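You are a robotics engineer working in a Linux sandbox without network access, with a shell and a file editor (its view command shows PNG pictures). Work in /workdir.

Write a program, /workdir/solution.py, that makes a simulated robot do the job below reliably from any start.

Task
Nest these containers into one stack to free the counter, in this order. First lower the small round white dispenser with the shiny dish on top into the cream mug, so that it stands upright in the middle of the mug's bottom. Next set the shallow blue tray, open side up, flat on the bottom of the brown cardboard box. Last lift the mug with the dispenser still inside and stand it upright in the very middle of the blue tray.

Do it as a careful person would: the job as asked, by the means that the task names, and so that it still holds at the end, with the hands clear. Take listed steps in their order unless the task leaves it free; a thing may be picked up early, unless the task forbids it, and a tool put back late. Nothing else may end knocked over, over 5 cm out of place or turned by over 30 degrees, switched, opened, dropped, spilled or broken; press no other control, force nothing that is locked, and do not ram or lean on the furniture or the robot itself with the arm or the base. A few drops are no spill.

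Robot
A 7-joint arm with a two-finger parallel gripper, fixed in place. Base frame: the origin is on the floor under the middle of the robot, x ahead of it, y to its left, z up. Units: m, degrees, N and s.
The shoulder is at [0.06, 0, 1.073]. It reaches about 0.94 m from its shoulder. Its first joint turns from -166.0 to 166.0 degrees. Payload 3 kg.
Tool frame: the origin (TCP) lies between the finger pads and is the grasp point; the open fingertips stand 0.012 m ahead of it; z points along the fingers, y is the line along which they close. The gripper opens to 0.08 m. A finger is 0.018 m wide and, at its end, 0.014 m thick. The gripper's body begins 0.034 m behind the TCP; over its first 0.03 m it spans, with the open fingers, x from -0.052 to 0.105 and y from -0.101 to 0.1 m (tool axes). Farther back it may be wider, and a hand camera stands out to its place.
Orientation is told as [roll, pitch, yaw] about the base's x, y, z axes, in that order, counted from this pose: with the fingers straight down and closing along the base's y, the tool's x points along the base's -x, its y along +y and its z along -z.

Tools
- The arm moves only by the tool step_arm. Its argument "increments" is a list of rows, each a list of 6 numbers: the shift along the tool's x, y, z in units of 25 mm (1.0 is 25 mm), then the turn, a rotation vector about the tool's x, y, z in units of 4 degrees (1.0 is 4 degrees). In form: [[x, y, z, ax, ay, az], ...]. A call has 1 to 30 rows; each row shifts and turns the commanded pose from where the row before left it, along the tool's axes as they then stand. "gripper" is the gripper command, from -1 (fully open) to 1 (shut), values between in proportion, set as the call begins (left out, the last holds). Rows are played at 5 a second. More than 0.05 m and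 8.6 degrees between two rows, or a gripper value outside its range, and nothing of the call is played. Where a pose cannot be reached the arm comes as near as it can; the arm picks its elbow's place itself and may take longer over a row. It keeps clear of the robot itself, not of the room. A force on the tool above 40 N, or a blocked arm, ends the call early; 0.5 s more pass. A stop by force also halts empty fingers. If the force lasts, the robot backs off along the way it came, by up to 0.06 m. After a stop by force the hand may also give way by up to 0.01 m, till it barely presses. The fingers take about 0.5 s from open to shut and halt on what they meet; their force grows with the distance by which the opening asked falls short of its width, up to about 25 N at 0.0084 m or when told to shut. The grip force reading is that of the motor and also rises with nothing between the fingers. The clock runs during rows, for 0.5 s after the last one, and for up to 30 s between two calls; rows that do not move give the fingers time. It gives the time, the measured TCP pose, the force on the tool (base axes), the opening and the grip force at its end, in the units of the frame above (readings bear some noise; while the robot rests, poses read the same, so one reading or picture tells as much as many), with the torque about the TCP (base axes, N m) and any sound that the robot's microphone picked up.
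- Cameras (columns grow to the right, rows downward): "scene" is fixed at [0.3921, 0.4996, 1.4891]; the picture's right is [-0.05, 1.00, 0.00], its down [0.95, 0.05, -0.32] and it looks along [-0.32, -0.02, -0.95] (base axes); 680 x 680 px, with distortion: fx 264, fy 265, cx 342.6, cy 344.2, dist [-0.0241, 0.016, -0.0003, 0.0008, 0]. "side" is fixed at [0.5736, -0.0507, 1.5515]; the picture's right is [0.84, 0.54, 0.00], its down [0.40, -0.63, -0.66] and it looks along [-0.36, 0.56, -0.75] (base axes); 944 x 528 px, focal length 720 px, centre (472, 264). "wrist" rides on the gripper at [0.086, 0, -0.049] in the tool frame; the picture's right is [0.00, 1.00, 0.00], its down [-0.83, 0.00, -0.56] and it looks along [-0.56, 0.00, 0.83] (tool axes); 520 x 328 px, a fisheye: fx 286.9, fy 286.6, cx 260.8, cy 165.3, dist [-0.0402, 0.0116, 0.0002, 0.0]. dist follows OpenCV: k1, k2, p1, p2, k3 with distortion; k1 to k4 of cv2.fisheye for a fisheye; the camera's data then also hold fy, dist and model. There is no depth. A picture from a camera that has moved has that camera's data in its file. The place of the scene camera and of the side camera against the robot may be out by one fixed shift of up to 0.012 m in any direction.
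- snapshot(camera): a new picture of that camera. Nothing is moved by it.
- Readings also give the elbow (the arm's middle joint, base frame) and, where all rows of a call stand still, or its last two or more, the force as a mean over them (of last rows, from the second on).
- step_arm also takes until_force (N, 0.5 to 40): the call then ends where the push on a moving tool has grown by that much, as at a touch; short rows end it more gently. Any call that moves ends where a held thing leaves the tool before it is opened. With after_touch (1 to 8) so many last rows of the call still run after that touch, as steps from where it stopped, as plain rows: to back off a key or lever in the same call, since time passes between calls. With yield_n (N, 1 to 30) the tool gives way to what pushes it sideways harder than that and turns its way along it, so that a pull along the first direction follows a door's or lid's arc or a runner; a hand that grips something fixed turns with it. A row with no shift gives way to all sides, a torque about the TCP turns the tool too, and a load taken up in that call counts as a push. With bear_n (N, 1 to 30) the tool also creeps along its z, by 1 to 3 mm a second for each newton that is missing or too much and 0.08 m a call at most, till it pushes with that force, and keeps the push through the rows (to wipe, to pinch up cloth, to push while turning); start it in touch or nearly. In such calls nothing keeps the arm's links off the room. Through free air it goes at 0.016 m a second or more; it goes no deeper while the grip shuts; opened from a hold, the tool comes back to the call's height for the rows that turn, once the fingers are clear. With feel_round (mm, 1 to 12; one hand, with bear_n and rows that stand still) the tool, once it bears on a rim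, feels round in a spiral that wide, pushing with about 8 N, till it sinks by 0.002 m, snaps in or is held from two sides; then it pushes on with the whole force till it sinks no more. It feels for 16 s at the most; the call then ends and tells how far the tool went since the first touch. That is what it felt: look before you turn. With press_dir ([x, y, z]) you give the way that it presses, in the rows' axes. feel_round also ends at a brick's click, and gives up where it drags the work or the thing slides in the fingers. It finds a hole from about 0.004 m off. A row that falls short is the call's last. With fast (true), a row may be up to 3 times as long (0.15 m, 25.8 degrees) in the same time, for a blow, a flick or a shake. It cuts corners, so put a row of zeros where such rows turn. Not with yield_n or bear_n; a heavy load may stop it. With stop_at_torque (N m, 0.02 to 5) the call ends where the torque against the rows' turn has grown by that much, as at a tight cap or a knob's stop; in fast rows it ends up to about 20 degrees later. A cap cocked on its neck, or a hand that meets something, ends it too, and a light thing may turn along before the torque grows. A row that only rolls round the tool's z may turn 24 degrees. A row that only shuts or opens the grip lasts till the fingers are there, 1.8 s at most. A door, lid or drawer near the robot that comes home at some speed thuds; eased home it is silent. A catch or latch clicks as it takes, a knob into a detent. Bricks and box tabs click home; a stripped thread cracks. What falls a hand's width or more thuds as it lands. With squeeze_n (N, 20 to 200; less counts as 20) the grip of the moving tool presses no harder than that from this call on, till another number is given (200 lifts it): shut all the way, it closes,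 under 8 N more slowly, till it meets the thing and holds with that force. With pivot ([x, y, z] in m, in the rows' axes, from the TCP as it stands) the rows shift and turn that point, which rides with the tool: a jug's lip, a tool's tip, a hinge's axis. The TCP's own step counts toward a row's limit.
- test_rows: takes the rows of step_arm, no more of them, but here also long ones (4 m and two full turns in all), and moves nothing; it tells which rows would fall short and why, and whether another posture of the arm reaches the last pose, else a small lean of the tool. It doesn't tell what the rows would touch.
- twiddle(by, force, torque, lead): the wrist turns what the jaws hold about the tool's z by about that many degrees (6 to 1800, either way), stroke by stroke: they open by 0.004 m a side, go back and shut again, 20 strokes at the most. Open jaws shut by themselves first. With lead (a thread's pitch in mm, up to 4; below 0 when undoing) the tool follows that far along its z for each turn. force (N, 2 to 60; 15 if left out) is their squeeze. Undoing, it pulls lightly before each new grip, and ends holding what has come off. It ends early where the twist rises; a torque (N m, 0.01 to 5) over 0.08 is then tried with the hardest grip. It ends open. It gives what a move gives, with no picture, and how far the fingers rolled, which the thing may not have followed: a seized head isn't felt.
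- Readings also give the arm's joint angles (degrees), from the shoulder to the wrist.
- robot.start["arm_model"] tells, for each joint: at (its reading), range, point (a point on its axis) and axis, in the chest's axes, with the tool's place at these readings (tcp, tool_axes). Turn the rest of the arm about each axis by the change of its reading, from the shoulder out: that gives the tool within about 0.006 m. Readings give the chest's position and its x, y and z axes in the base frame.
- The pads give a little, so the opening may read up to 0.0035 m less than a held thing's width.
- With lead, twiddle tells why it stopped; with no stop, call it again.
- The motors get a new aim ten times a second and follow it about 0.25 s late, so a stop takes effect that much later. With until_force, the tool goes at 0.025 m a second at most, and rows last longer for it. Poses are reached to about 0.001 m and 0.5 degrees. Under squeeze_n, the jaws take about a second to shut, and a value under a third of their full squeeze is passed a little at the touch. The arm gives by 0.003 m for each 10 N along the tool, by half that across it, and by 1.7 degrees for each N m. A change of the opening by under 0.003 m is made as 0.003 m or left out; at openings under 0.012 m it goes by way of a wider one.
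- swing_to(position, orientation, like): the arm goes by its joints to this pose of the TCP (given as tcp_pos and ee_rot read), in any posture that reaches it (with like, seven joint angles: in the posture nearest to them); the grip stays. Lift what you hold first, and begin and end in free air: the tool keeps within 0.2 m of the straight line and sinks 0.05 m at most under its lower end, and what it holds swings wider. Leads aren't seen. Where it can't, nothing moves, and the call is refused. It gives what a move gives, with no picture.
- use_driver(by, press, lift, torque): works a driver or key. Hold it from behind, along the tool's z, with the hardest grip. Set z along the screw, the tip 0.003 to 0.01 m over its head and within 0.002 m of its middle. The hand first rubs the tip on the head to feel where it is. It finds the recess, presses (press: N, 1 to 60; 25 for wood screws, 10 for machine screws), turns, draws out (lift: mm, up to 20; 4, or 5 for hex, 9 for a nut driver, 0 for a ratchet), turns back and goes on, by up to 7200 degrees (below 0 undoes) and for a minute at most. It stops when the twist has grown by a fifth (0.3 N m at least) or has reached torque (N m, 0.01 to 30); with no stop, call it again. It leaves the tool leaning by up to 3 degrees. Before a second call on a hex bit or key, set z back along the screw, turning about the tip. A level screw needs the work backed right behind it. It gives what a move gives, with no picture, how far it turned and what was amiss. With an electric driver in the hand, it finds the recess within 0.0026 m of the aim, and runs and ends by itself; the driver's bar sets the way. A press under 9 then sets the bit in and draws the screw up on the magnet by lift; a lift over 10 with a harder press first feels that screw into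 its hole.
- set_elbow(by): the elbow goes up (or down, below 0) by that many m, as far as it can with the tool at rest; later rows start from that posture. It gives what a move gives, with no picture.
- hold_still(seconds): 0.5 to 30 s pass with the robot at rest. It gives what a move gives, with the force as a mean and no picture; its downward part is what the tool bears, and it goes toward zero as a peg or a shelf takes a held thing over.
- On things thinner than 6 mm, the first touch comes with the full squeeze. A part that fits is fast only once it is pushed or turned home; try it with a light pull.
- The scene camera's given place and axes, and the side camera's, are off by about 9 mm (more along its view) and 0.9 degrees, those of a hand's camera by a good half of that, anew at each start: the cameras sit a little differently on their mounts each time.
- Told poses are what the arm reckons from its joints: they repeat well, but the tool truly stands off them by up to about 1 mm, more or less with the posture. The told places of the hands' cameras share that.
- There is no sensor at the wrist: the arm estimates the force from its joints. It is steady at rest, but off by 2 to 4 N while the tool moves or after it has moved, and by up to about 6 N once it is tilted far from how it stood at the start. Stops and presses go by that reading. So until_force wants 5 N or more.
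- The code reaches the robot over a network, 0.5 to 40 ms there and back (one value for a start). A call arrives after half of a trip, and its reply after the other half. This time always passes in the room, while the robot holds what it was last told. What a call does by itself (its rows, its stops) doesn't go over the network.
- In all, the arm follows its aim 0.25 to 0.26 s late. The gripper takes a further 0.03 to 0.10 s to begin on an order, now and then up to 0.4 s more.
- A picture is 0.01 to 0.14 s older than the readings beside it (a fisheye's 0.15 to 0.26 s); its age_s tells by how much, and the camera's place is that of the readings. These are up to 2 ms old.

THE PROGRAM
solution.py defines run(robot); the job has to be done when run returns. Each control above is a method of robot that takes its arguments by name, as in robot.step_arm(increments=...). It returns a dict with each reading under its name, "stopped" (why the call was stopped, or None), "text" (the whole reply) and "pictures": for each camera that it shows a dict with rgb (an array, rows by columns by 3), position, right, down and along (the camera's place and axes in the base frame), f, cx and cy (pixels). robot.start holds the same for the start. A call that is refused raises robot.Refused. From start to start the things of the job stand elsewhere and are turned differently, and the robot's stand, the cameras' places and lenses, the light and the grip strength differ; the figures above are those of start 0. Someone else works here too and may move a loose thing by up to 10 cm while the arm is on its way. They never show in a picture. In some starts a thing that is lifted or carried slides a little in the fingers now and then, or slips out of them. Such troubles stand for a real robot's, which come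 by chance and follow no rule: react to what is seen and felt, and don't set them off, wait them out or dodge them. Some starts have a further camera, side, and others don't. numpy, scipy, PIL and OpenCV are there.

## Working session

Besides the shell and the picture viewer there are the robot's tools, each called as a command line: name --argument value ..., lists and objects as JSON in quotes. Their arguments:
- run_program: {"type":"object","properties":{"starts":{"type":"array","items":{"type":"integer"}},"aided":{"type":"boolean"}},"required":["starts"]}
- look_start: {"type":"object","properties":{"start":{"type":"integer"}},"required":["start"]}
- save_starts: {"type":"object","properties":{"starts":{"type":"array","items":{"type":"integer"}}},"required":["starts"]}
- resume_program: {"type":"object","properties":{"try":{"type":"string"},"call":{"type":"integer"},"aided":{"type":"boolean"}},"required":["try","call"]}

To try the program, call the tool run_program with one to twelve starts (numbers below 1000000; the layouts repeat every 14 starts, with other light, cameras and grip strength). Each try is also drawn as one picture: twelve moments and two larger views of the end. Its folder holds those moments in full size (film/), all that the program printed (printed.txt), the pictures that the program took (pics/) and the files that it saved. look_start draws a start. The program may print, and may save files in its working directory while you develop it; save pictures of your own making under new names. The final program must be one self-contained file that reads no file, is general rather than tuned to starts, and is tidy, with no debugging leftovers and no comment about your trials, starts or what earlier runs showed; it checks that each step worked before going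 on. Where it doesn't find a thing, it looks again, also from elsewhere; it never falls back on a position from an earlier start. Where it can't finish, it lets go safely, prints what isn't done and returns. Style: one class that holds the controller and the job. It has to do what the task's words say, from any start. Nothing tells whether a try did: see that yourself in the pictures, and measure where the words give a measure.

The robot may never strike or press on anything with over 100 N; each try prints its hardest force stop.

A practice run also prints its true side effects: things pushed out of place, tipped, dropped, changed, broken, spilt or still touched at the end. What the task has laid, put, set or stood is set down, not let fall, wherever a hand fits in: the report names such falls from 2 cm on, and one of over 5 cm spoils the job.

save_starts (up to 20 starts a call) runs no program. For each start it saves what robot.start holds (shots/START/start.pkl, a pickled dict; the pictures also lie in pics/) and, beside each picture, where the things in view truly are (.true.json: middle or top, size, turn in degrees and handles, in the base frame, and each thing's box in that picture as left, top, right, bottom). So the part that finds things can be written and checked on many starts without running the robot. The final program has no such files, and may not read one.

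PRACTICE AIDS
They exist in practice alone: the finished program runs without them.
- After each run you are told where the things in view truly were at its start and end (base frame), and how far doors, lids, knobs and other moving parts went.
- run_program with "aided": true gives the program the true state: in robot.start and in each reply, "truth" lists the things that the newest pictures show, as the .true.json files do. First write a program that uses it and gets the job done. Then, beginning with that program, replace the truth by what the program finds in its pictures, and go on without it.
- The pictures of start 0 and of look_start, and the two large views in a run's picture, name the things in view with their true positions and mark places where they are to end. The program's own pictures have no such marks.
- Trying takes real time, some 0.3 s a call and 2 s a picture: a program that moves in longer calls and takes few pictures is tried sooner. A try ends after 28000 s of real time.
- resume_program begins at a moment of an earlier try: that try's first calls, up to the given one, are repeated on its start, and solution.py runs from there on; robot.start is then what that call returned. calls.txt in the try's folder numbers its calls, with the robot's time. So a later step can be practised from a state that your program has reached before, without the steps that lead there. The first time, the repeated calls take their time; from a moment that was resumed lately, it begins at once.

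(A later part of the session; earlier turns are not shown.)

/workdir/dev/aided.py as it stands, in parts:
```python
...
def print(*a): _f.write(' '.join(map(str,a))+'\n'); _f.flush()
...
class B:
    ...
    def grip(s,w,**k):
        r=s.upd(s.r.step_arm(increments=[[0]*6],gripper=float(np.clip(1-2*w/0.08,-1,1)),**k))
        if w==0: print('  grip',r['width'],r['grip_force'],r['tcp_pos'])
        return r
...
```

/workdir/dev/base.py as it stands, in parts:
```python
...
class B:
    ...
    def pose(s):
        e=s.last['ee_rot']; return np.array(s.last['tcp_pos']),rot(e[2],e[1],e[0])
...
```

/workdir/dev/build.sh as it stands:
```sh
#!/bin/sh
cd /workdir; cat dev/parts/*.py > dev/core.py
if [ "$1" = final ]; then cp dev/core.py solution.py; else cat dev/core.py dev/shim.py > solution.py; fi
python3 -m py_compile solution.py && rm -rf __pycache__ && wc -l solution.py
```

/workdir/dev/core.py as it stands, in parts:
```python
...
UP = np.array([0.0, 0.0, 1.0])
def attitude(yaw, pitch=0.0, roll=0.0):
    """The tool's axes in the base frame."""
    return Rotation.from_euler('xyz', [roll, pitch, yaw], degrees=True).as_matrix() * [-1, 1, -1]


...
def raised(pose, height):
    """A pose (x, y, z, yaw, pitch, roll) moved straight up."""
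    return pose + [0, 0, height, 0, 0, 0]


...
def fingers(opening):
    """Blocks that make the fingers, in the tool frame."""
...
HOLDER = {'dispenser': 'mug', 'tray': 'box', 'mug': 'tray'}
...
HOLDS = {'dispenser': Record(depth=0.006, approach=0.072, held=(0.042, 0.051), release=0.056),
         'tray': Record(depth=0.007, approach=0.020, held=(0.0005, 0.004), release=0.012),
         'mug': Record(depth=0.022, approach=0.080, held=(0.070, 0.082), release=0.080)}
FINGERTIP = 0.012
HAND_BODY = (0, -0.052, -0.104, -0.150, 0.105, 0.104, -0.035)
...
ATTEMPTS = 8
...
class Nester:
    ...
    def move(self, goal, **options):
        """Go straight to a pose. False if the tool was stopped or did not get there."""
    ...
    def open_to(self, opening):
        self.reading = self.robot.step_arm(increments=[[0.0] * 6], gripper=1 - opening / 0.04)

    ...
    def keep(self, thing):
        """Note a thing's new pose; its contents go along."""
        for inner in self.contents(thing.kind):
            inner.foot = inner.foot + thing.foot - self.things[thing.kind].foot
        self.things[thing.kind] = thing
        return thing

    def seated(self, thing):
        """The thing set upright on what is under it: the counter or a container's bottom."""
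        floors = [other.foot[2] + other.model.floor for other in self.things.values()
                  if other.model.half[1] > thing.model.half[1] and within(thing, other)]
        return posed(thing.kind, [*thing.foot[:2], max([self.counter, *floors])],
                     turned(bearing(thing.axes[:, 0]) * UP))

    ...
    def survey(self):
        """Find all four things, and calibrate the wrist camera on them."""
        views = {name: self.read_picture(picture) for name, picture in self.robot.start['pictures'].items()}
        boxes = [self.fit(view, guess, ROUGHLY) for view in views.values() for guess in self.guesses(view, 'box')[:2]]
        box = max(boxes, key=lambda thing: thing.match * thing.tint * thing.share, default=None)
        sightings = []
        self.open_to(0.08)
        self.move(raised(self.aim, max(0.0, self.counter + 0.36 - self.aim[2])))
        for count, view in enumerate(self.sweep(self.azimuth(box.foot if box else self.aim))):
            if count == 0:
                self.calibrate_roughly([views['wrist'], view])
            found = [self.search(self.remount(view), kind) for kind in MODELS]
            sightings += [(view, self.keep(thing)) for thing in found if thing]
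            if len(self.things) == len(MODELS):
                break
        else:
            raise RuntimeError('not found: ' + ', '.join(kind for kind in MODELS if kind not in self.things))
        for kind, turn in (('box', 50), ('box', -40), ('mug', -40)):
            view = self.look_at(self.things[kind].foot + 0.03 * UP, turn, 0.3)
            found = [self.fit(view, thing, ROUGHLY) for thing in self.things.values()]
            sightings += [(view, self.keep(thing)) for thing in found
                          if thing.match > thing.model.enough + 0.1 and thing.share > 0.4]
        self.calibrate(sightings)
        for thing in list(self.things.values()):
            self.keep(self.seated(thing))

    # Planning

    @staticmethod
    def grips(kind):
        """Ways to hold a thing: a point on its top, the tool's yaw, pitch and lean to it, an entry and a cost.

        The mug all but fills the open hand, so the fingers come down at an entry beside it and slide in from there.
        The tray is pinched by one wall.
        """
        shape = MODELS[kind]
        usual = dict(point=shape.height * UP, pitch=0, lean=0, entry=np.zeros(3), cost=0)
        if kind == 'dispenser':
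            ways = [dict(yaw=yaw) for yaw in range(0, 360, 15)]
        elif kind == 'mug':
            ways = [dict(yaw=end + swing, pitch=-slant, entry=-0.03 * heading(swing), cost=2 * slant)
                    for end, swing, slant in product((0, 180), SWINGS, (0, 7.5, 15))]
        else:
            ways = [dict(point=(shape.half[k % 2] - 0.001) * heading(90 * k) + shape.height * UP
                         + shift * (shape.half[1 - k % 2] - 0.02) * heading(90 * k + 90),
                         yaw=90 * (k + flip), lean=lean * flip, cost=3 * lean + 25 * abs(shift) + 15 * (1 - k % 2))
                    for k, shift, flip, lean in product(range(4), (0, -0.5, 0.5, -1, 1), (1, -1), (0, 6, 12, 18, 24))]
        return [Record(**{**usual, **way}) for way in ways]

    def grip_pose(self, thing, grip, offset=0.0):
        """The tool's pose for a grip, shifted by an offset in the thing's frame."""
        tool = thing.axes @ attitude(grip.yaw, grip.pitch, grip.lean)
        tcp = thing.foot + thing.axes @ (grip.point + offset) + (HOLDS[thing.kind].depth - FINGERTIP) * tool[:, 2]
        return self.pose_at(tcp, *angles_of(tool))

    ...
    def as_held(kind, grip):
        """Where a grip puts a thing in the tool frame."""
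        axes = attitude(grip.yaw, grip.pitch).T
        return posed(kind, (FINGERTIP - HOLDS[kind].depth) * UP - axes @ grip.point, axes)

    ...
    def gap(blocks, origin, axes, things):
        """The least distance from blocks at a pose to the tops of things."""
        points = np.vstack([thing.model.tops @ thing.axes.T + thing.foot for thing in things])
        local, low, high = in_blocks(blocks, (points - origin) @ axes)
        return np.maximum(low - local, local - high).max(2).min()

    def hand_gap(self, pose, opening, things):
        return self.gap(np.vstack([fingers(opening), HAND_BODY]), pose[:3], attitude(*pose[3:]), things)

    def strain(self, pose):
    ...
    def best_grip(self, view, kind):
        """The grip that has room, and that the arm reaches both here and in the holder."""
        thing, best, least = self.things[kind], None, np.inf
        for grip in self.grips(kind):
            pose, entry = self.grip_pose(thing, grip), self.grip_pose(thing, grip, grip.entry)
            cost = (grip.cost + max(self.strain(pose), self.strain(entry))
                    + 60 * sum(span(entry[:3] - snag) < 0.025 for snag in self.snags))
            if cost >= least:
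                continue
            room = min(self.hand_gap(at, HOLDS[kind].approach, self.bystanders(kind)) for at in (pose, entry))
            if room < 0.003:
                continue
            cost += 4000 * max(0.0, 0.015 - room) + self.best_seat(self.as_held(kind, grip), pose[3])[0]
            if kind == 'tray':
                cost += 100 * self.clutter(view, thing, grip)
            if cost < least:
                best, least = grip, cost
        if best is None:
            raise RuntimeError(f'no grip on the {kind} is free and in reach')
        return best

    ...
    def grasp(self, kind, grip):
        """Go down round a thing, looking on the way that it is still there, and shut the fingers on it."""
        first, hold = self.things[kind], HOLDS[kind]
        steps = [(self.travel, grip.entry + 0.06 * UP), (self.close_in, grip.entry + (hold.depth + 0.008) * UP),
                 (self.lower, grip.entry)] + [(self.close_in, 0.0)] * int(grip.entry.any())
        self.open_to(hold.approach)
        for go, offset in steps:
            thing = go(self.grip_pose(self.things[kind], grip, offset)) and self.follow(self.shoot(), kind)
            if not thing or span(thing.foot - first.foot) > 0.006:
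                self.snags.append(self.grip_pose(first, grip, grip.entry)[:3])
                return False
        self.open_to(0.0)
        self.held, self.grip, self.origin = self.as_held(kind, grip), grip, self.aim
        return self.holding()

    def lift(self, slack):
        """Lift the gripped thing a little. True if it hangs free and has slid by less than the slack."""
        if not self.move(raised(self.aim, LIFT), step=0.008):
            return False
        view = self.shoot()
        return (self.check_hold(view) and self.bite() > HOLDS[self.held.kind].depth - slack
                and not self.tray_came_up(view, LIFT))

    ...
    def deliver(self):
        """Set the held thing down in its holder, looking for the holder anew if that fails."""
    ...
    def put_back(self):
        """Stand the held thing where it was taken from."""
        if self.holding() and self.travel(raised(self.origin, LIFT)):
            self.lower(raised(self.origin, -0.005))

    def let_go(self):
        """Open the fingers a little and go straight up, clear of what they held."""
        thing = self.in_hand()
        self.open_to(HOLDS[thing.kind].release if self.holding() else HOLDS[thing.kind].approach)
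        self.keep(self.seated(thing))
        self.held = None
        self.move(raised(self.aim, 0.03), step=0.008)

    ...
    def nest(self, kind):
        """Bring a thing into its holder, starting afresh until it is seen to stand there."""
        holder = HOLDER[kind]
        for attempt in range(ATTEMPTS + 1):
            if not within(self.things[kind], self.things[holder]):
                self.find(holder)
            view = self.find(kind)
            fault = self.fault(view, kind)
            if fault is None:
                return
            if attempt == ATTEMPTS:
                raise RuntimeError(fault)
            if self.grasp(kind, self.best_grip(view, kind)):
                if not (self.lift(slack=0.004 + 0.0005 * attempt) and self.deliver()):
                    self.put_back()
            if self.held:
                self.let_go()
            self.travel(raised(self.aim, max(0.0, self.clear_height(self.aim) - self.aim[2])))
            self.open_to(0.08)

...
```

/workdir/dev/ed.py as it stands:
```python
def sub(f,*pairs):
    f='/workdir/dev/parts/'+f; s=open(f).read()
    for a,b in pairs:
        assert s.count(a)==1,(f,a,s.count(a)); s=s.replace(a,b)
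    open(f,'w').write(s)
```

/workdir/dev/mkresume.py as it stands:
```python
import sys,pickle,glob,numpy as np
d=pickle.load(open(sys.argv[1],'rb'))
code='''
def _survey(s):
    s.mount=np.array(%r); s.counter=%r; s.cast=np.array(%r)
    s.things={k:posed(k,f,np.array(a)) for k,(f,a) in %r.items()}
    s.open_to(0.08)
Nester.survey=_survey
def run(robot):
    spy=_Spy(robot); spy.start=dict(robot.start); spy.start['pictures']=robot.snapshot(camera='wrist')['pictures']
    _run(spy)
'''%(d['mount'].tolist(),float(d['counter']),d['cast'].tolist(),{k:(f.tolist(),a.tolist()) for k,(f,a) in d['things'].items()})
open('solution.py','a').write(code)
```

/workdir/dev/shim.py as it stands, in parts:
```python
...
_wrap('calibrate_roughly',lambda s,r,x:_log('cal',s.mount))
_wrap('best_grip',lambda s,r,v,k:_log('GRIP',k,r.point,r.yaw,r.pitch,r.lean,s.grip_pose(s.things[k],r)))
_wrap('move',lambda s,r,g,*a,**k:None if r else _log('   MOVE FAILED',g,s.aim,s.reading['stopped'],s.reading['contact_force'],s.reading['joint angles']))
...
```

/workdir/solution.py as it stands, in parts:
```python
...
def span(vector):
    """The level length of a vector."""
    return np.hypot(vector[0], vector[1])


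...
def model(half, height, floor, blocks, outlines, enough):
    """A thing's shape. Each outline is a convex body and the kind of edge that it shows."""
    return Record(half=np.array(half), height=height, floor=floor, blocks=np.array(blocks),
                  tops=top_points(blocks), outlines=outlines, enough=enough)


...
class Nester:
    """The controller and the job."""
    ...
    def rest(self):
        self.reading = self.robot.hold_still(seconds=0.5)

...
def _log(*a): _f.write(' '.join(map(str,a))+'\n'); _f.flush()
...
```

```bash
cd /workdir && python3 - <<'E'
import sys
sys.path.insert(0,'dev')
from ed import sub
sub('e_job.py',
('''        """Ways to hold a thing: a point on its top, the tool's yaw, pitch and lean to it, an entry and a cost.
''','''        """Ways to hold a thing: a point on its top, a depth, the tool's yaw, pitch and lean, an entry and a cost.
'''),
('''        The tray is pinched by one wall.
''','''        The tray is pinched by one wall, less deeply where the hand has no more room.
'''),
("usual = dict(point=shape.height * UP, pitch=0,","usual = dict(point=shape.height * UP, depth=HOLDS[kind].depth, pitch=0,"),
('''        return [Record(**{**usual, **way}) for way in ways]
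''','''            ways += [{**way, 'depth': 0.005, 'cost': way['cost'] + 40} for way in ways if not way['lean']]
        return [Record(**{**usual, **way}) for way in ways]
'''),
("(HOLDS[thing.kind].depth - FINGERTIP) * tool[:, 2]","(grip.depth - FINGERTIP) * tool[:, 2]"),
("(FINGERTIP - HOLDS[kind].depth) * UP","(FINGERTIP - grip.depth) * UP"),
("            if room < 0.003:\n","            if room < 0.0015:\n"),
('''        """The grip that has room, and that the arm reaches both here and in the holder."""''',
 '''        """The best grip that has room and that the arm reaches both here and in the holder, or None."""'''),
('''        if best is None:
            raise RuntimeError(f'no grip on the {kind} is free and in reach')
''',''),
('''        first, hold = self.things[kind], HOLDS[kind]
''','''        first = self.things[kind]
'''),
("(hold.depth + 0.008) * UP","(grip.depth + 0.008) * UP"),
("        self.open_to(hold.approach)\n","        self.open_to(HOLDS[kind].approach)\n"),
('''        """Open the fingers a little and go straight up, clear of what they held."""''',
 '''        """Open the fingers a little and go straight up. Tells how far the thing had left to fall."""'''),
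('''        self.keep(self.seated(thing))
        self.held = None
        self.move(raised(self.aim, 0.03), step=0.008)
''','''        landed = self.keep(self.seated(thing))
        self.held = None
        self.move(raised(self.aim, 0.03), step=0.008)
        return thing.foot[2] - landed.foot[2]
'''),
('''        """Bring a thing into its holder, starting afresh until it is seen to stand there."""
        holder = HOLDER[kind]
''','''        """Bring a thing into its holder, starting afresh until it is seen to stand there.

        A thing that has fallen into its place is taken up and set down again, if the hand fits in.
        """
        holder, fall = HOLDER[kind], 0.0
'''),
('''            if fault is None:
                return
            if attempt == ATTEMPTS:
                raise RuntimeError(fault)
            if self.grasp(kind, self.best_grip(view, kind)):
                if not (self.lift(slack=0.004 + 0.0005 * attempt) and self.deliver()):
                    self.put_back()
            if self.held:
                self.let_go()
''','''            grip = self.best_grip(view, kind) if (fault or fall > 0.015) and attempt < ATTEMPTS else None
            if grip is None:
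                if fault:
                    raise RuntimeError(f'{fault}, and no way is left to take it there')
                return
            if self.grasp(kind, grip):
                if not (self.lift(slack=0.004 + 0.0005 * attempt) and self.deliver()):
                    self.put_back()
            if self.held:
                fall = self.let_go()
'''))
E
sed -i "s/_wrap('best_grip',lambda s,r,v,k:_log('GRIP',k,r.point,/_wrap('best_grip',lambda s,r,v,k:r and _log('GRIP',k,r.point,r.depth,/" dev/shim.py
sh dev/build.sh; awk 'length>120' dev/core.py; python3 dev/mkresume.py runs/025_start86/v33.pkl; sed -i "s/holder, fall = HOLDER\[kind\], 0.0/holder, fall = HOLDER[kind], 0.06 * (kind == 'tray')/" solution.py
```

```text
1118 solution.py
```

resume_program --try "025_start86" --call 176

```text
start 86: the program ran to its end; ended at 323 s after 146 calls; force stops 0; side effects: none; picture: runs/026_start86/film.png
truly, at the start (base frame, m): alcohol dispenser middle [0.373, 0.465, 0.784], turned -70.0 degrees; mug middle [0.386, 0.25, 0.797], turned 5.0 degrees; parts tray middle [0.455, 0.746, 0.759], turned -93.0 degrees; box for repaired phones top [0.568, 0.56, 0.752], turned 0.0 degrees; notebook middle [0.638, 0.37, 0.756], turned 85.0 degrees
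truly, at the end (base frame, m): alcohol dispenser middle [0.568, 0.562, 0.796], turned -81.0 degrees; mug middle [0.586, 0.562, 0.802], turned 3.0 degrees; parts tray middle [0.568, 0.561, 0.762], turned 180.0 degrees; box for repaired phones top [0.568, 0.56, 0.752], turned 0.0 degrees; box for repaired phones middle [0.568, 0.56, 0.78], turned 0.0 degrees; notebook middle [0.638, 0.37, 0.756], turned 85.0 degrees; pliers middle [0.627, 0.722, 0.758], turned -15.0 degrees; insulating tape middle [0.508, 0.86, 0.759], turned 0.0 degrees
truly, parts that move: orange cupboard door turns from 0 (shut) to 100 (open) degrees: 0 at the start, 0 to 0 on the way, 0 at the end
Done: the dispenser stands in the mug, the mug in the tray and the tray in the box.
```

```bash
cd /workdir && python3 dev/sumlog.py 026; awk '/GRIP tray/{f=1} /GRIP mug/{f=0} f' runs/026_start86/log.txt | cut -c1-200 | grep -v '^      d' | head -40
```

```text
86 ok[-0.1 0.6 6.5] ok[-11.7 37.8 2.7] |T #3STOP pick! ok[-11.8 37.8 2.7] |T b5 z3 ok[0.6 1. 2.7] |M b22 z6 ok[0.5 0.1 2. ] ok[-0.1 0.9 6.5] ok[0. 1.3 2.7] ok[0.4 0.1 2. ]
GRIP tray [-0.035   0.039   0.0178] 0.005 0 0 0 [0.5201 0.6354 0.7779 2.3648 0.     0.    ]
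#3 t200 [519.7 635.3 838.5   2.7   0.1   0.1] w 0.0196
   follow tray [556.5 597.8 753.1] yaw 2.3 tilt 0.0 m1.00 s0.61 c0.99
   MOVE FAILED [ 0.5203  0.6355  0.7904  1.9416 -0.1    -0.1   ] [0.5193 0.6359 0.8206 2.7    0.2    0.1   ] stopped in row 6: the force on the tool changed by as much as was asked; the commanded pose
PICK tray False
#4 t207 [521.1 555.4 939.6  49.8   0.1   0. ] w 0.08
   follow box [568.4 559.9 750.4] yaw 0.0 tilt 0.0 m1.00 s0.95 c0.98
   follow tray [556.6 597.7 753.1] yaw 2.2 tilt 0.0 m1.00 s1.00 c1.00
FAULT tray None off [-11.8  37.8   2.7] tray [556.6 597.9 752.9] yaw 2.4 tilt 0.9 m1.00 s1.00 c1.00
GRIP tray [-0.     -0.039   0.0178] 0.005 360 0 0 [0.5581 0.5588 0.7779 2.1831 0.     0.    ]
#5 t213 [557.2 558.2 838.8   1.7  -0.1  -0.1] w 0.0204
   follow tray [556.2 598.  753.1] yaw 2.3 tilt 0.0 m1.00 s1.00 c0.97
#6 t217 [558.7 558.4 790.7   2.3   0.   -0.2] w 0.0204
   follow tray [555.6 598.1 753.1] yaw 2.4 tilt 0.0 m1.00 s0.88 c0.82
   straddled True [0.5573 0.5592 0.7779] [0.556, 0.5591, 0.7777] [-0.5, 0.1, 1.0] foot None
#7 t224 [556.  559.1 777.6   2.3   0.   -0.2] w 0.0204
   follow tray [556.2 598.3 753.1] yaw 2.5 tilt 0.0 m0.98 s0.45 c0.97
PICK tray True
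#8 t228 [555.7 558.9 802.3   2.3   0.   -0.2] w 0.0008
   hold True tray [555.3 597.7 777.5] yaw 2.3 tilt 0.4 m0.99 s0.69 c1.00 [-1.2 38.8 24.7] bite 5.2
LIFT True
#9 t232 [566.7 520.6 854.7  -0.4  -0.2  -0.2] w 0.0008
   hold True tray [567.8 559.3 830.2] yaw -0.4 tilt 0.7 m1.00 s0.69 c0.98 [-0.8 38.8 24.4] bite 5.7
   follow box [568.2 560.5 750.4] yaw -0.1 tilt 0.0 m0.99 s0.28 c1.00
   lowered True [0.5672 0.5212 0.7777] [0.5674, 0.5213, 0.7776] [0.3, 0.2, 0.6] foot [0.5681 0.5602 0.7534]
SET True
#10 t251 [549.3 540.1 947.4  47.4  10.1  -0.2] w 0.0796
   follow box [567.8 559.9 750.4] yaw -0.0 tilt 0.0 m1.00 s1.00 c0.99
   follow tray [568.4 561.  753.1] yaw 0.0 tilt 0.0 m1.00 s1.00 c1.00
FAULT tray None off [0.6 1.  2.7] tray [568.5 561.  752.8] yaw -0.3 tilt 1.4 m1.00 s1.00 c1.00
#11 t252 [550.  540.4 947.3  47.4  10.1  -0.2] w 0.0796
   follow box [567.8 559.8 750.4] yaw -0.0 tilt 0.0 m1.00 s1.00 c0.99
   follow tray [568.4 560.7 753.1] yaw 0.1 tilt 0.0 m1.00 s1.00 c1.00
#12 t257 [366.9 250.5 946.1  38.2  19.8  -0.3] w 0.0796
   follow mug [367.4 248.  750.4] yaw 4.8 tilt 0.0 m0.96 s1.00 c1.00
   handle True 4.8
FAULT mug the mug is not in the tray off [-201.  -312.7   -2.7] mug [367.3 247.4 750.4] yaw 4.7 tilt 0.5 m0.95 s1.00 c1.00
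```

```bash
cd /workdir && python3 - <<'E'
import sys
sys.path.insert(0,'dev')
from ed import sub
sub('e_job.py',
('''        return self.gap(np.vstack([fingers(opening), HAND_BODY]), pose[:3], attitude(*pose[3:]), things)
''','''        """The least distance from the hand, with the space between its fingers, to the tops of things."""
        between = (0, -0.009, -opening / 2, -0.036, 0.009, opening / 2, FINGERTIP)
        return self.gap(np.vstack([fingers(opening), between, HAND_BODY]), pose[:3], attitude(*pose[3:]), things)
'''))
E
sh dev/build.sh; awk 'length>120' dev/core.py
```

```text
1120 solution.py
```

run_program --starts '[90,91,92,93,94,95,96,97,98,99,100,101]'

```text
start 90: the program ran to its end; ended at 201 s after 215 calls; force stops 0; side effects: none; picture: runs/027_start90/film.png
truly, at the start (base frame, m): alcohol dispenser middle [0.327, 0.416, 0.784], turned 108.0 degrees; mug middle [0.321, 0.318, 0.797], turned -180.0 degrees; parts tray middle [0.309, 0.602, 0.76], turned 71.0 degrees; box for repaired phones top [0.57, 0.5, 0.752], turned 0.0 degrees; box for repaired phones middle [0.57, 0.5, 0.78], turned 0.0 degrees
truly, at the end (base frame, m): alcohol dispenser middle [0.571, 0.5, 0.796], turned 86.0 degrees; mug middle [0.554, 0.503, 0.802], turned 174.0 degrees; parts tray middle [0.571, 0.501, 0.762], turned -1.0 degrees; box for repaired phones top [0.57, 0.5, 0.752], turned 0.0 degrees; box for repaired phones middle [0.57, 0.5, 0.78], turned 0.0 degrees; pliers middle [0.629, 0.662, 0.758], turned -15.0 degrees; notebook middle [0.64, 0.31, 0.756], turned 85.0 degrees; insulating tape middle [0.51, 0.8, 0.759], turned 0.0 degrees
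truly, parts that move: orange cupboard door turns from 0 (shut) to 100 (open) degrees: 0 at the start, 0 to 0 on the way, 0 at the end
Done: the dispenser stands in the mug, the mug in the tray and the tray in the box.

start 91: the program ran to its end; ended at 200 s after 197 calls; force stops 0; side effects: none; picture: runs/027_start91/film.png
truly, at the start (base frame, m): alcohol dispenser middle [0.392, 0.347, 0.784], turned -131.0 degrees; mug middle [0.386, 0.222, 0.797], turned -30.0 degrees; parts tray middle [0.314, 0.6, 0.76], turned 74.0 degrees; box for repaired phones top [0.521, 0.529, 0.752], turned -179.0 degrees
truly, at the end (base frame, m): alcohol dispenser middle [0.524, 0.529, 0.796], turned -97.0 degrees; mug middle [0.541, 0.531, 0.802], turned 4.0 degrees; parts tray middle [0.522, 0.53, 0.762], turned 1.0 degrees; box for repaired phones top [0.521, 0.529, 0.752], turned -179.0 degrees; box for repaired phones middle [0.521, 0.529, 0.78], turned -179.0 degrees; pliers middle [0.589, 0.672, 0.758], turned -15.0 degrees; notebook middle [0.6, 0.32, 0.756], turned 85.0 degrees; insulating tape middle [0.47, 0.81, 0.759], turned 0.0 degrees; cotton bud pot middle [0.73, 0.82, 0.797], turned 0.0 degrees
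truly, parts that move: orange cupboard door turns from 0 (shut) to 100 (open) degrees: 0 at the start, 0 to 0 on the way, 0 at the end
Done: the dispenser stands in the mug, the mug in the tray and the tray in the box.

start 92: the program ran to its end; ended at 210 s after 208 calls; force stops 0; side effects: none; picture: runs/027_start92/film.png
truly, at the start (base frame, m): alcohol dispenser middle [0.316, 0.393, 0.784], turned -36.0 degrees; mug middle [0.327, 0.218, 0.797], turned -121.0 degrees; parts tray middle [0.344, 0.587, 0.759], turned 13.0 degrees; box for repaired phones top [0.57, 0.407, 0.752], turned 0.0 degrees
truly, at the end (base frame, m): alcohol dispenser middle [0.57, 0.407, 0.796], turned -92.0 degrees; mug middle [0.552, 0.407, 0.802], turned -176.0 degrees; parts tray middle [0.571, 0.408, 0.762], turned 0.0 degrees; box for repaired phones top [0.57, 0.407, 0.752], turned 0.0 degrees; box for repaired phones middle [0.57, 0.407, 0.78], turned 0.0 degrees; pliers middle [0.629, 0.569, 0.758], turned -15.0 degrees; notebook middle [0.64, 0.217, 0.756], turned 85.0 degrees; insulating tape middle [0.51, 0.707, 0.759], turned 0.0 degrees
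truly, parts that move: orange cupboard door turns from 0 (shut) to 100 (open) degrees: 0 at the start, 0 to 0 on the way, 0 at the end
Done: the dispenser stands in the mug, the mug in the tray and the tray in the box.

start 93: the program ran to its end; ended at 192 s after 196 calls; force stops 0; side effects: none; picture: runs/027_start93/film.png
truly, at the start (base frame, m): alcohol dispenser middle [0.363, 0.472, 0.784], turned -34.0 degrees; mug middle [0.352, 0.296, 0.797], turned 158.0 degrees; parts tray middle [0.382, 0.572, 0.759], turned -4.0 degrees; box for repaired phones top [0.57, 0.455, 0.752], turned 0.0 degrees
truly, at the end (base frame, m): alcohol dispenser middle [0.57, 0.454, 0.796], turned -15.0 degrees; mug middle [0.552, 0.455, 0.802], turned -175.0 degrees; parts tray middle [0.571, 0.456, 0.762], turned 0.0 degrees; box for repaired phones top [0.57, 0.455, 0.752], turned 0.0 degrees; box for repaired phones middle [0.57, 0.455, 0.78], turned 0.0 degrees; pliers middle [0.629, 0.617, 0.758], turned -15.0 degrees; notebook middle [0.64, 0.265, 0.756], turned 85.0 degrees; insulating tape middle [0.51, 0.755, 0.759], turned 0.0 degrees
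truly, parts that move: orange cupboard door turns from 0 (shut) to 100 (open) degrees: 0 at the start, 0 to 0 on the way, 0 at the end
Done: the dispenser stands in the mug, the mug in the tray and the tray in the box.

start 94: the program ran to its end; ended at 206 s after 201 calls; force stops 0; side effects: none; picture: runs/027_start94/film.png
truly, at the start (base frame, m): alcohol dispenser middle [0.361, 0.512, 0.784], turned -60.0 degrees; mug middle [0.362, 0.388, 0.797], turned -132.0 degrees; parts tray middle [0.376, 0.831, 0.76], turned -22.0 degrees; box for repaired phones top [0.548, 0.51, 0.752], turned 0.0 degrees
truly, at the end (base frame, m): alcohol dispenser middle [0.547, 0.512, 0.796], turned -118.0 degrees; mug middle [0.531, 0.511, 0.802], turned -178.0 degrees; parts tray middle [0.549, 0.511, 0.762], turned 0.0 degrees; box for repaired phones top [0.548, 0.51, 0.752], turned 0.0 degrees; box for repaired phones middle [0.548, 0.51, 0.78], turned 0.0 degrees; pliers middle [0.607, 0.672, 0.758], turned -15.0 degrees; notebook middle [0.618, 0.32, 0.756], turned 85.0 degrees; insulating tape middle [0.488, 0.81, 0.759], turned 0.0 degrees
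Done: the dispenser stands in the mug, the mug in the tray and the tray in the box.

start 95: the program ran to its end; ended at 227 s after 235 calls; force stops 0; side effects: none; picture: runs/027_start95/film.png
truly, at the start (base frame, m): alcohol dispenser middle [0.601, 0.003, 0.784], turned 119.0 degrees; mug middle [0.51, -0.074, 0.797], turned -56.0 degrees; parts tray middle [0.835, 0.344, 0.759], turned -113.0 degrees; box for repaired phones top [0.79, -0.016, 0.752], turned -45.0 degrees
truly, at the end (base frame, m): alcohol dispenser middle [0.789, -0.014, 0.796], turned 122.0 degrees; mug middle [0.805, -0.026, 0.802], turned -40.0 degrees; parts tray middle [0.791, -0.015, 0.762], turned 136.0 degrees; box for repaired phones top [0.79, -0.016, 0.752], turned -45.0 degrees; box for repaired phones middle [0.79, -0.016, 0.78], turned -45.0 degrees; pliers middle [0.946, 0.057, 0.758], turned -60.0 degrees; notebook middle [0.705, -0.2, 0.756], turned 40.0 degrees; cotton bud pot middle [1.096, 0.064, 0.797], turned -45.0 degrees; insulating tape middle [0.96, 0.238, 0.759], turned -45.0 degrees
Done: the dispenser stands in the mug, the mug in the tray and the tray in the box.

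start 96: the program ran to its end; ended at 213 s after 219 calls; force stops 0; side effects: none; picture: runs/027_start96/film.png
truly, at the start (base frame, m): alcohol dispenser middle [0.447, 0.439, 0.784], turned -11.0 degrees; mug middle [0.388, 0.302, 0.797], turned -63.0 degrees; parts tray middle [0.42, 0.556, 0.759], turned -7.0 degrees; box for repaired phones top [0.656, 0.56, 0.752], turned 0.0 degrees
truly, at the end (base frame, m): alcohol dispenser middle [0.656, 0.562, 0.796], turned 43.0 degrees; mug middle [0.673, 0.561, 0.802], turned -5.0 degrees; parts tray middle [0.656, 0.562, 0.762], turned 1.0 degrees; box for repaired phones top [0.656, 0.56, 0.752], turned 0.0 degrees; box for repaired phones middle [0.656, 0.56, 0.78], turned 0.0 degrees; notebook middle [0.726, 0.37, 0.756], turned 85.0 degrees; pliers middle [0.715, 0.722, 0.758], turned -15.0 degrees; insulating tape middle [0.596, 0.86, 0.759], turned 0.0 degrees
truly, parts that move: orange cupboard door turns from 0 (shut) to 100 (open) degrees: 0 at the start, 0 to 0 on the way, 0 at the end
Done: the dispenser stands in the mug, the mug in the tray and the tray in the box.

start 97: the program ran to its end; ended at 226 s after 228 calls; force stops 0; side effects: none; picture: runs/027_start97/film.png
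truly, at the start (base frame, m): alcohol dispenser middle [0.623, 0.101, 0.784], turned 44.0 degrees; mug middle [0.403, -0.063, 0.797], turned 154.0 degrees; parts tray middle [0.749, 0.285, 0.76], turned -162.0 degrees; box for repaired phones top [0.736, -0.015, 0.752], turned -45.0 degrees
truly, at the end (base frame, m): alcohol dispenser middle [0.739, -0.014, 0.796], turned 13.0 degrees; mug middle [0.722, -0.004, 0.802], turned 139.0 degrees; parts tray middle [0.736, -0.016, 0.762], turned 135.0 degrees; box for repaired phones top [0.736, -0.015, 0.752], turned -45.0 degrees; box for repaired phones middle [0.736, -0.015, 0.78], turned -45.0 degrees; pliers middle [0.893, 0.058, 0.758], turned -60.0 degrees; notebook middle [0.651, -0.199, 0.756], turned 40.0 degrees; insulating tape middle [0.906, 0.24, 0.759], turned -45.0 degrees; cotton bud pot middle [1.096, 0.064, 0.797], turned -45.0 degrees
Done: the dispenser stands in the mug, the mug in the tray and the tray in the box.

start 98: the program ran to its end; ended at 236 s after 235 calls; force stops 0; side effects: none; picture: runs/027_start98/film.png
truly, at the start (base frame, m): alcohol dispenser middle [0.305, 0.304, 0.785], turned 116.0 degrees; mug middle [0.434, 0.294, 0.797], turned -91.0 degrees; parts tray middle [0.416, 0.719, 0.759], turned -91.0 degrees; box for repaired phones top [0.57, 0.472, 0.752], turned 0.0 degrees; notebook middle [0.64, 0.282, 0.756], turned 85.0 degrees; box for repaired phones middle [0.57, 0.472, 0.78], turned 0.0 degrees
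truly, at the end (base frame, m): alcohol dispenser middle [0.571, 0.47, 0.796], turned 32.0 degrees; mug middle [0.552, 0.469, 0.802], turned -177.0 degrees; parts tray middle [0.57, 0.47, 0.762], turned 179.0 degrees; box for repaired phones top [0.57, 0.472, 0.752], turned 0.0 degrees; box for repaired phones middle [0.57, 0.472, 0.78], turned 0.0 degrees; pliers middle [0.629, 0.634, 0.758], turned -15.0 degrees; notebook middle [0.64, 0.282, 0.756], turned 85.0 degrees; insulating tape middle [0.51, 0.772, 0.759], turned 0.0 degrees
Done: the dispenser stands in the mug, the mug in the tray and the tray in the box.

start 99: the program ran to its end; ended at 279 s after 277 calls; force stops 0; side effects: none; picture: runs/027_start99/film.png
truly, at the start (base frame, m): alcohol dispenser middle [0.379, 0.504, 0.784], turned -64.0 degrees; mug middle [0.347, 0.289, 0.797], turned 30.0 degrees; parts tray middle [0.326, 0.789, 0.76], turned -56.0 degrees; box for repaired phones top [0.57, 0.475, 0.752], turned 0.0 degrees
truly, at the end (base frame, m): alcohol dispenser middle [0.574, 0.475, 0.796], turned -92.0 degrees; mug middle [0.59, 0.476, 0.802], turned 5.0 degrees; parts tray middle [0.572, 0.475, 0.762], turned -180.0 degrees; box for repaired phones top [0.57, 0.475, 0.752], turned 0.0 degrees; box for repaired phones middle [0.57, 0.475, 0.78], turned 0.0 degrees; pliers middle [0.629, 0.637, 0.758], turned -15.0 degrees; notebook middle [0.64, 0.285, 0.756], turned 85.0 degrees; insulating tape middle [0.51, 0.775, 0.759], turned 0.0 degrees
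Done: the dispenser stands in the mug, the mug in the tray and the tray in the box.

start 100: the program ran to its end; ended at 210 s after 204 calls; force stops 0; side effects: none; picture: runs/027_start100/film.png
truly, at the start (base frame, m): alcohol dispenser middle [0.373, 0.465, 0.784], turned -70.0 degrees; mug middle [0.386, 0.25, 0.797], turned 5.0 degrees; parts tray middle [0.455, 0.746, 0.759], turned -93.0 degrees; box for repaired phones top [0.568, 0.56, 0.752], turned 0.0 degrees
truly, at the end (base frame, m): alcohol dispenser middle [0.568, 0.562, 0.796], turned -79.0 degrees; mug middle [0.586, 0.565, 0.802], turned 7.0 degrees; parts tray middle [0.57, 0.563, 0.762], turned -178.0 degrees; box for repaired phones top [0.568, 0.56, 0.752], turned 0.0 degrees; box for repaired phones middle [0.568, 0.56, 0.78], turned 0.0 degrees; notebook middle [0.638, 0.37, 0.756], turned 85.0 degrees; pliers middle [0.627, 0.722, 0.758], turned -15.0 degrees; insulating tape middle [0.508, 0.86, 0.759], turned 0.0 degrees
truly, parts that move: orange cupboard door turns from 0 (shut) to 100 (open) degrees: 0 at the start, 0 to 0 on the way, 0 at the end
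Done: the dispenser stands in the mug, the mug in the tray and the tray in the box.

start 101: the program ran to its end; ended at 199 s after 197 calls; force stops 0; side effects: none; picture: runs/027_start101/film.png
truly, at the start (base frame, m): alcohol dispenser middle [0.409, 0.553, 0.784], turned 20.0 degrees; mug middle [0.476, 0.33, 0.797], turned -101.0 degrees; parts tray middle [0.364, 0.67, 0.759], turned 114.0 degrees; box for repaired phones top [0.611, 0.51, 0.752], turned 0.0 degrees; notebook middle [0.681, 0.32, 0.756], turned 85.0 degrees
truly, at the end (base frame, m): alcohol dispenser middle [0.61, 0.511, 0.796], turned -68.0 degrees; mug middle [0.593, 0.51, 0.802], turned -178.0 degrees; parts tray middle [0.611, 0.511, 0.762], turned 0.0 degrees; box for repaired phones top [0.611, 0.51, 0.752], turned 0.0 degrees; box for repaired phones middle [0.611, 0.51, 0.78], turned 0.0 degrees; notebook middle [0.681, 0.32, 0.756], turned 85.0 degrees; pliers middle [0.67, 0.672, 0.758], turned -15.0 degrees; insulating tape middle [0.551, 0.81, 0.759], turned 0.0 degrees; cotton bud pot middle [0.73, 0.82, 0.797], turned 0.0 degrees
Done: the dispenser stands in the mug, the mug in the tray and the tray in the box.
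```

```bash
cd /workdir && python3 dev/sumlog.py 027
```

```text
90 |D b6 z34 ok[-0. -1.1 6.5] |T b8 z5 ok[0.9 0.5 2.7] |M b24 z15 z6 ok[0.2 0.5 2. ] ok[ 0.1 -1. 6.5] ok[1. 1.1 2.7] ok[0.2 0.4 2. ]
91 |D b7 z34 #12nod ok[ 1.2 -1.6 6.5] |T b7 z5 ok[1.3 0.9 2.7] |M b22 z5 ok[0.8 0.1 2. ] ok[ 1.8 -0.8 6.5] ok[1. 1.2 2.7] ok[0.8 0.1 2. ]
92 |D #7ffd pick! #9ffd |D b6 z35 ok[ 1.9 -1.9 6.5] |T b7 z4 ok[0.5 1. 2.7] |M b23 z5 ok[-0.5 0.4 2. ] ok[ 0.1 -2. 6.5] ok[0.7 1.1 2.7] ok[-0.5 0.5 2. ]
93 |D b5 z34 #12nod ok[-1.2 -2.1 6.5] |T b8 z6 ok[0.8 1.1 2.7] |M b22 z6 ok[-0.6 0.9 2. ] ok[-0.3 -2.4 6.5] ok[0.8 1. 2.7] ok[-0.7 0.8 2. ]
94 |D b6 z35 ok[-1.2 -0.9 6.5] |T b7 z5 ok[0.8 0.7 2.7] |M b22 z6 ok[0. 0.2 2. ] ok[-1.1 0.3 6.5] ok[0.9 1.4 2.7] ok[0. 0.3 2. ]
95 |D b6 z34 ok[-4.8 2.5 6.5] |T b5 z3 ok[1.3 0.9 2.7] |M #26SLIP lift! |M b23 z6 ok[0.1 0.1 2. ] ok[-1.9 0.7 6.5] ok[1.3 1.3 2.7] ok[0.1 0.2 2. ]
96 |D b6 z34 ok[ 0.1 -1.3 6.5] |T b6 z5 ok[1.3 2.7 2.7] |M b23 z18 z7 ok[-0.8 -0.7 2. ] ok[ 1.1 -0.5 6.5] ok[0.3 2.8 2.7] ok[-0.8 -0.7 2. ]
97 |D lift! #12ffd |D b6 z35 ok[2.8 1.8 6.5] |T b8 z5 ok[ 0.5 -1.3 2.7] |M b22 z6 ok[0.4 0.8 2. ] ok[3.4 1.2 6.5] ok[-0.8 -1.5 2.7] ok[0.4 0.8 2. ]
98 |D b4 z32 ok[0.1 0. 6.5] |T b7 #19SLIP set! |T b6 b3 z3 ok[-0.1 -0.9 2.7] |M b23 z6 ok[0.5 0.5 2. ] ok[ 0.6 -0. 6.5] ok[-0.2 -1.8 2.7] ok[0.6 0.8 2. ]
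99 |D #8ffd pick! #10ffd |D b5 #14SLIP set! #16ffd |D #19SLIP lift! |D b6 z34 ok[1.7 0.7 6.5] |T b5 z0 ok[ 1.8 -0.2 2.7] |M b23 z5 ok[0.2 0.3 2. ] #47nod ok[2.2 0. 6.5] ok[ 1.4 -0.4 2.7] ok[0.2 0.2 2. ]
100 |D b6 z35 ok[-0.6 -1.1 6.5] |T b4 z2 ok[0.9 2.3 2.7] |M b23 z6 ok[-0.5 0.3 2. ] ok[-0.8 -1. 6.5] ok[1. 3.5 2.7] ok[-0.5 0.3 2. ]
101 |D b6 z34 ok[-0.1 -1.4 6.5] |T b7 z5 ok[-0. 1.2 2.7] |M b23 z6 ok[0.1 0.3 2. ] ok[-0.8 -0.1 6.5] ok[-0.1 0.8 2.7] ok[0.1 0.4 2. ]
```

```bash
cd /workdir && cat > dev/drop_tray.py <<'E'

_tr=Nester.travel; _done=[0]
def _travel(s,goal):
    if s.held and s.held.kind=='tray' and not _done[0] and span(goal-s.aim)>0.1:
        _done[0]=1; D=np.random.default_rng().uniform(-0.035,0.035); print('D',round(D,3))
        box=s.things['box']; start=raised(s.aim,goal[2]-s.aim[2])
        for f in np.linspace(0,1,200):
            p=start+f*(goal-start); foot=p[:3]+attitude(*p[3:])@s.held.foot
            if (abs((foot-box.foot)@box.axes)[:2]-box.model.half).max()<D: break
        _tr(s,p); s.open_to(0.03); s.rest(); s.open_to(0.0); _log('DROPPED',D); return False
    return _tr(s,goal)
Nester.travel=_travel
_ne=Nester.nest
def _nest(s,k):
    if k=='tray':
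        _ne(s,k); raise RuntimeError('tray ok')
Nester.nest=_nest
E
sh dev/build.sh; cat dev/drop_tray.py >> solution.py
```

```text
1120 solution.py
```

run_program --starts '[0,1,2,3,4,5,6,7]' --aided true

```text
start 0: the program ran to its end; ended at 218 s after 213 calls; force stops 0; side effects: none; picture: runs/028_start0/film.png
truly, at the start (base frame, m): alcohol dispenser middle [0.305, 0.304, 0.785], turned 116.0 degrees; mug middle [0.434, 0.294, 0.797], turned -91.0 degrees; parts tray middle [0.416, 0.719, 0.759], turned -91.0 degrees; box for repaired phones top [0.57, 0.472, 0.752], turned 0.0 degrees
truly, at the end (base frame, m): alcohol dispenser middle [0.305, 0.304, 0.785], turned 116.0 degrees; mug middle [0.434, 0.294, 0.797], turned -91.0 degrees; parts tray middle [0.57, 0.474, 0.762], turned 180.0 degrees; box for repaired phones top [0.57, 0.473, 0.752], turned 0.0 degrees; box for repaired phones middle [0.57, 0.473, 0.78], turned 0.0 degrees; pliers middle [0.629, 0.634, 0.758], turned -15.0 degrees; notebook middle [0.64, 0.282, 0.756], turned 85.0 degrees; insulating tape middle [0.51, 0.772, 0.759], turned 0.0 degrees
D -0.034
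Stopped: tray ok.
Not done: the tray into the box.
Not done: the mug into the tray.

start 1: the program ran to its end; ended at 162 s after 144 calls; force stops 0; side effects: none; picture: runs/028_start1/film.png
truly, at the start (base frame, m): alcohol dispenser middle [0.379, 0.504, 0.784], turned -64.0 degrees; mug middle [0.347, 0.289, 0.797], turned 30.0 degrees; parts tray middle [0.326, 0.789, 0.76], turned -56.0 degrees; box for repaired phones top [0.57, 0.475, 0.752], turned 0.0 degrees
truly, at the end (base frame, m): alcohol dispenser middle [0.379, 0.504, 0.784], turned -64.0 degrees; mug middle [0.347, 0.289, 0.797], turned 30.0 degrees; parts tray middle [0.571, 0.471, 0.762], turned -179.0 degrees; box for repaired phones top [0.57, 0.473, 0.752], turned 1.0 degrees; box for repaired phones middle [0.57, 0.473, 0.78], turned 1.0 degrees; pliers middle [0.629, 0.637, 0.758], turned -15.0 degrees; notebook middle [0.64, 0.285, 0.756], turned 85.0 degrees; insulating tape middle [0.51, 0.775, 0.759], turned 0.0 degrees
D 0.025
Stopped: tray ok.
Not done: the tray into the box.
Not done: the mug into the tray.

start 2: the program ran to its end; ended at 109 s after 102 calls; force stops 0; side effects: none; picture: runs/028_start2/film.png
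truly, at the start (base frame, m): alcohol dispenser middle [0.373, 0.465, 0.784], turned -70.0 degrees; mug middle [0.386, 0.25, 0.797], turned 5.0 degrees; parts tray middle [0.455, 0.746, 0.759], turned -93.0 degrees; box for repaired phones top [0.568, 0.56, 0.752], turned 0.0 degrees; notebook middle [0.638, 0.37, 0.756], turned 85.0 degrees
truly, at the end (base frame, m): alcohol dispenser middle [0.373, 0.465, 0.784], turned -70.0 degrees; mug middle [0.386, 0.25, 0.797], turned 5.0 degrees; parts tray middle [0.57, 0.561, 0.762], turned 180.0 degrees; box for repaired phones top [0.568, 0.56, 0.752], turned 0.0 degrees; box for repaired phones middle [0.568, 0.56, 0.78], turned 0.0 degrees; notebook middle [0.638, 0.37, 0.756], turned 85.0 degrees; pliers middle [0.627, 0.722, 0.758], turned -15.0 degrees; insulating tape middle [0.508, 0.86, 0.759], turned 0.0 degrees
D -0.033
Stopped: tray ok.
Not done: the tray into the box.
Not done: the mug into the tray.

start 3: the program ran to its end; ended at 120 s after 100 calls; force stops 0; side effects: none; picture: runs/028_start3/film.png
truly, at the start (base frame, m): alcohol dispenser middle [0.409, 0.553, 0.784], turned 20.0 degrees; mug middle [0.476, 0.33, 0.797], turned -101.0 degrees; parts tray middle [0.364, 0.67, 0.759], turned 114.0 degrees; box for repaired phones top [0.611, 0.51, 0.752], turned 0.0 degrees
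truly, at the end (base frame, m): alcohol dispenser middle [0.409, 0.553, 0.784], turned 20.0 degrees; mug middle [0.476, 0.33, 0.797], turned -101.0 degrees; parts tray middle [0.61, 0.51, 0.762], turned -180.0 degrees; box for repaired phones top [0.611, 0.51, 0.752], turned 0.0 degrees; box for repaired phones middle [0.611, 0.51, 0.78], turned 0.0 degrees; notebook middle [0.681, 0.32, 0.756], turned 85.0 degrees; pliers middle [0.67, 0.672, 0.758], turned -15.0 degrees; insulating tape middle [0.551, 0.81, 0.759], turned 0.0 degrees; cotton bud pot middle [0.73, 0.82, 0.797], turned 0.0 degrees
D -0.026
Stopped: tray ok.
Not done: the tray into the box.
Not done: the mug into the tray.

start 4: the program ran to its end; ended at 139 s after 120 calls; force stops 0; side effects: none; picture: runs/028_start4/film.png
truly, at the start (base frame, m): alcohol dispenser middle [0.308, 0.507, 0.785], turned -93.0 degrees; mug middle [0.343, 0.275, 0.797], turned 20.0 degrees; parts tray middle [0.388, 0.742, 0.759], turned 140.0 degrees; box for repaired phones top [0.604, 0.51, 0.752], turned 0.0 degrees
truly, at the end (base frame, m): alcohol dispenser middle [0.308, 0.507, 0.785], turned -93.0 degrees; mug middle [0.343, 0.275, 0.797], turned 20.0 degrees; parts tray middle [0.606, 0.51, 0.762], turned -179.0 degrees; box for repaired phones top [0.604, 0.508, 0.752], turned 1.0 degrees; box for repaired phones middle [0.604, 0.508, 0.78], turned 1.0 degrees; pliers middle [0.663, 0.672, 0.758], turned -15.0 degrees; notebook middle [0.674, 0.32, 0.756], turned 85.0 degrees; insulating tape middle [0.544, 0.81, 0.759], turned 0.0 degrees; cotton bud pot middle [0.73, 0.82, 0.797], turned 0.0 degrees
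D 0.016
Stopped: tray ok.
Not done: the tray into the box.
Not done: the mug into the tray.

start 5: the program ran to its end; ended at 115 s after 104 calls; force stops 0; side effects: none; picture: runs/028_start5/film.png
truly, at the start (base frame, m): alcohol dispenser middle [0.325, 0.396, 0.784], turned 136.0 degrees; mug middle [0.388, 0.234, 0.797], turned 90.0 degrees; parts tray middle [0.308, 0.632, 0.76], turned 84.0 degrees; box for repaired phones top [0.534, 0.51, 0.752], turned 0.0 degrees
truly, at the end (base frame, m): alcohol dispenser middle [0.325, 0.396, 0.784], turned 136.0 degrees; mug middle [0.388, 0.234, 0.797], turned 90.0 degrees; parts tray middle [0.535, 0.509, 0.762], turned 0.0 degrees; box for repaired phones top [0.534, 0.51, 0.752], turned 0.0 degrees; box for repaired phones middle [0.534, 0.51, 0.78], turned 0.0 degrees; pliers middle [0.593, 0.672, 0.758], turned -15.0 degrees; notebook middle [0.604, 0.32, 0.756], turned 85.0 degrees; insulating tape middle [0.474, 0.81, 0.759], turned 0.0 degrees
truly, parts that move: orange cupboard door turns from 0 (shut) to 100 (open) degrees: 0 at the start, 0 to 0 on the way, 0 at the end
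D 0.03
Stopped: tray ok.
Not done: the tray into the box.
Not done: the mug into the tray.

start 6: the program ran to its end; ended at 118 s after 104 calls; force stops 0; side effects: none; picture: runs/028_start6/film.png
truly, at the start (base frame, m): alcohol dispenser middle [0.327, 0.416, 0.784], turned 108.0 degrees; mug middle [0.321, 0.318, 0.797], turned -180.0 degrees; parts tray middle [0.309, 0.602, 0.76], turned 71.0 degrees; box for repaired phones top [0.57, 0.5, 0.752], turned 0.0 degrees; notebook middle [0.64, 0.31, 0.756], turned 85.0 degrees; box for repaired phones middle [0.57, 0.5, 0.78], turned 0.0 degrees
truly, at the end (base frame, m): alcohol dispenser middle [0.327, 0.416, 0.784], turned 108.0 degrees; mug middle [0.321, 0.318, 0.797], turned -180.0 degrees; parts tray middle [0.572, 0.499, 0.762], turned 1.0 degrees; box for repaired phones top [0.57, 0.5, 0.752], turned 0.0 degrees; box for repaired phones middle [0.57, 0.5, 0.78], turned 0.0 degrees; pliers middle [0.629, 0.662, 0.758], turned -15.0 degrees; notebook middle [0.64, 0.31, 0.756], turned 85.0 degrees; insulating tape middle [0.51, 0.8, 0.759], turned 0.0 degrees
truly, parts that move: orange cupboard door turns from 0 (shut) to 100 (open) degrees: 0 at the start, 0 to 0 on the way, 0 at the end
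D 0.008
Stopped: tray ok.
Not done: the tray into the box.
Not done: the mug into the tray.

start 7: the program ran to its end; ended at 175 s after 136 calls; force stops 0; side effects: none; picture: runs/028_start7/film.png
truly, at the start (base frame, m): alcohol dispenser middle [0.392, 0.347, 0.784], turned -131.0 degrees; mug middle [0.386, 0.222, 0.797], turned -30.0 degrees; parts tray middle [0.314, 0.6, 0.76], turned 74.0 degrees; box for repaired phones top [0.521, 0.529, 0.752], turned -179.0 degrees; notebook middle [0.6, 0.32, 0.756], turned 85.0 degrees
truly, at the end (base frame, m): alcohol dispenser middle [0.392, 0.347, 0.784], turned -131.0 degrees; mug middle [0.386, 0.222, 0.797], turned -30.0 degrees; parts tray middle [0.442, 0.551, 0.819], turned 31.0 degrees; box for repaired phones top [0.521, 0.529, 0.752], turned -179.0 degrees; box for repaired phones middle [0.521, 0.529, 0.78], turned -179.0 degrees; pliers middle [0.589, 0.672, 0.758], turned -15.0 degrees; notebook middle [0.6, 0.32, 0.756], turned 85.0 degrees; insulating tape middle [0.47, 0.81, 0.759], turned 0.0 degrees
truly, parts that move: orange cupboard door turns from 0 (shut) to 100 (open) degrees: 0 at the start, 0 to 0 on the way, 0 at the end
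D -0.022
Stopped: the tray does not stand flat in the box, and no way is left to take it there.
Not done: the tray into the box.
Not done: the mug into the tray.
```

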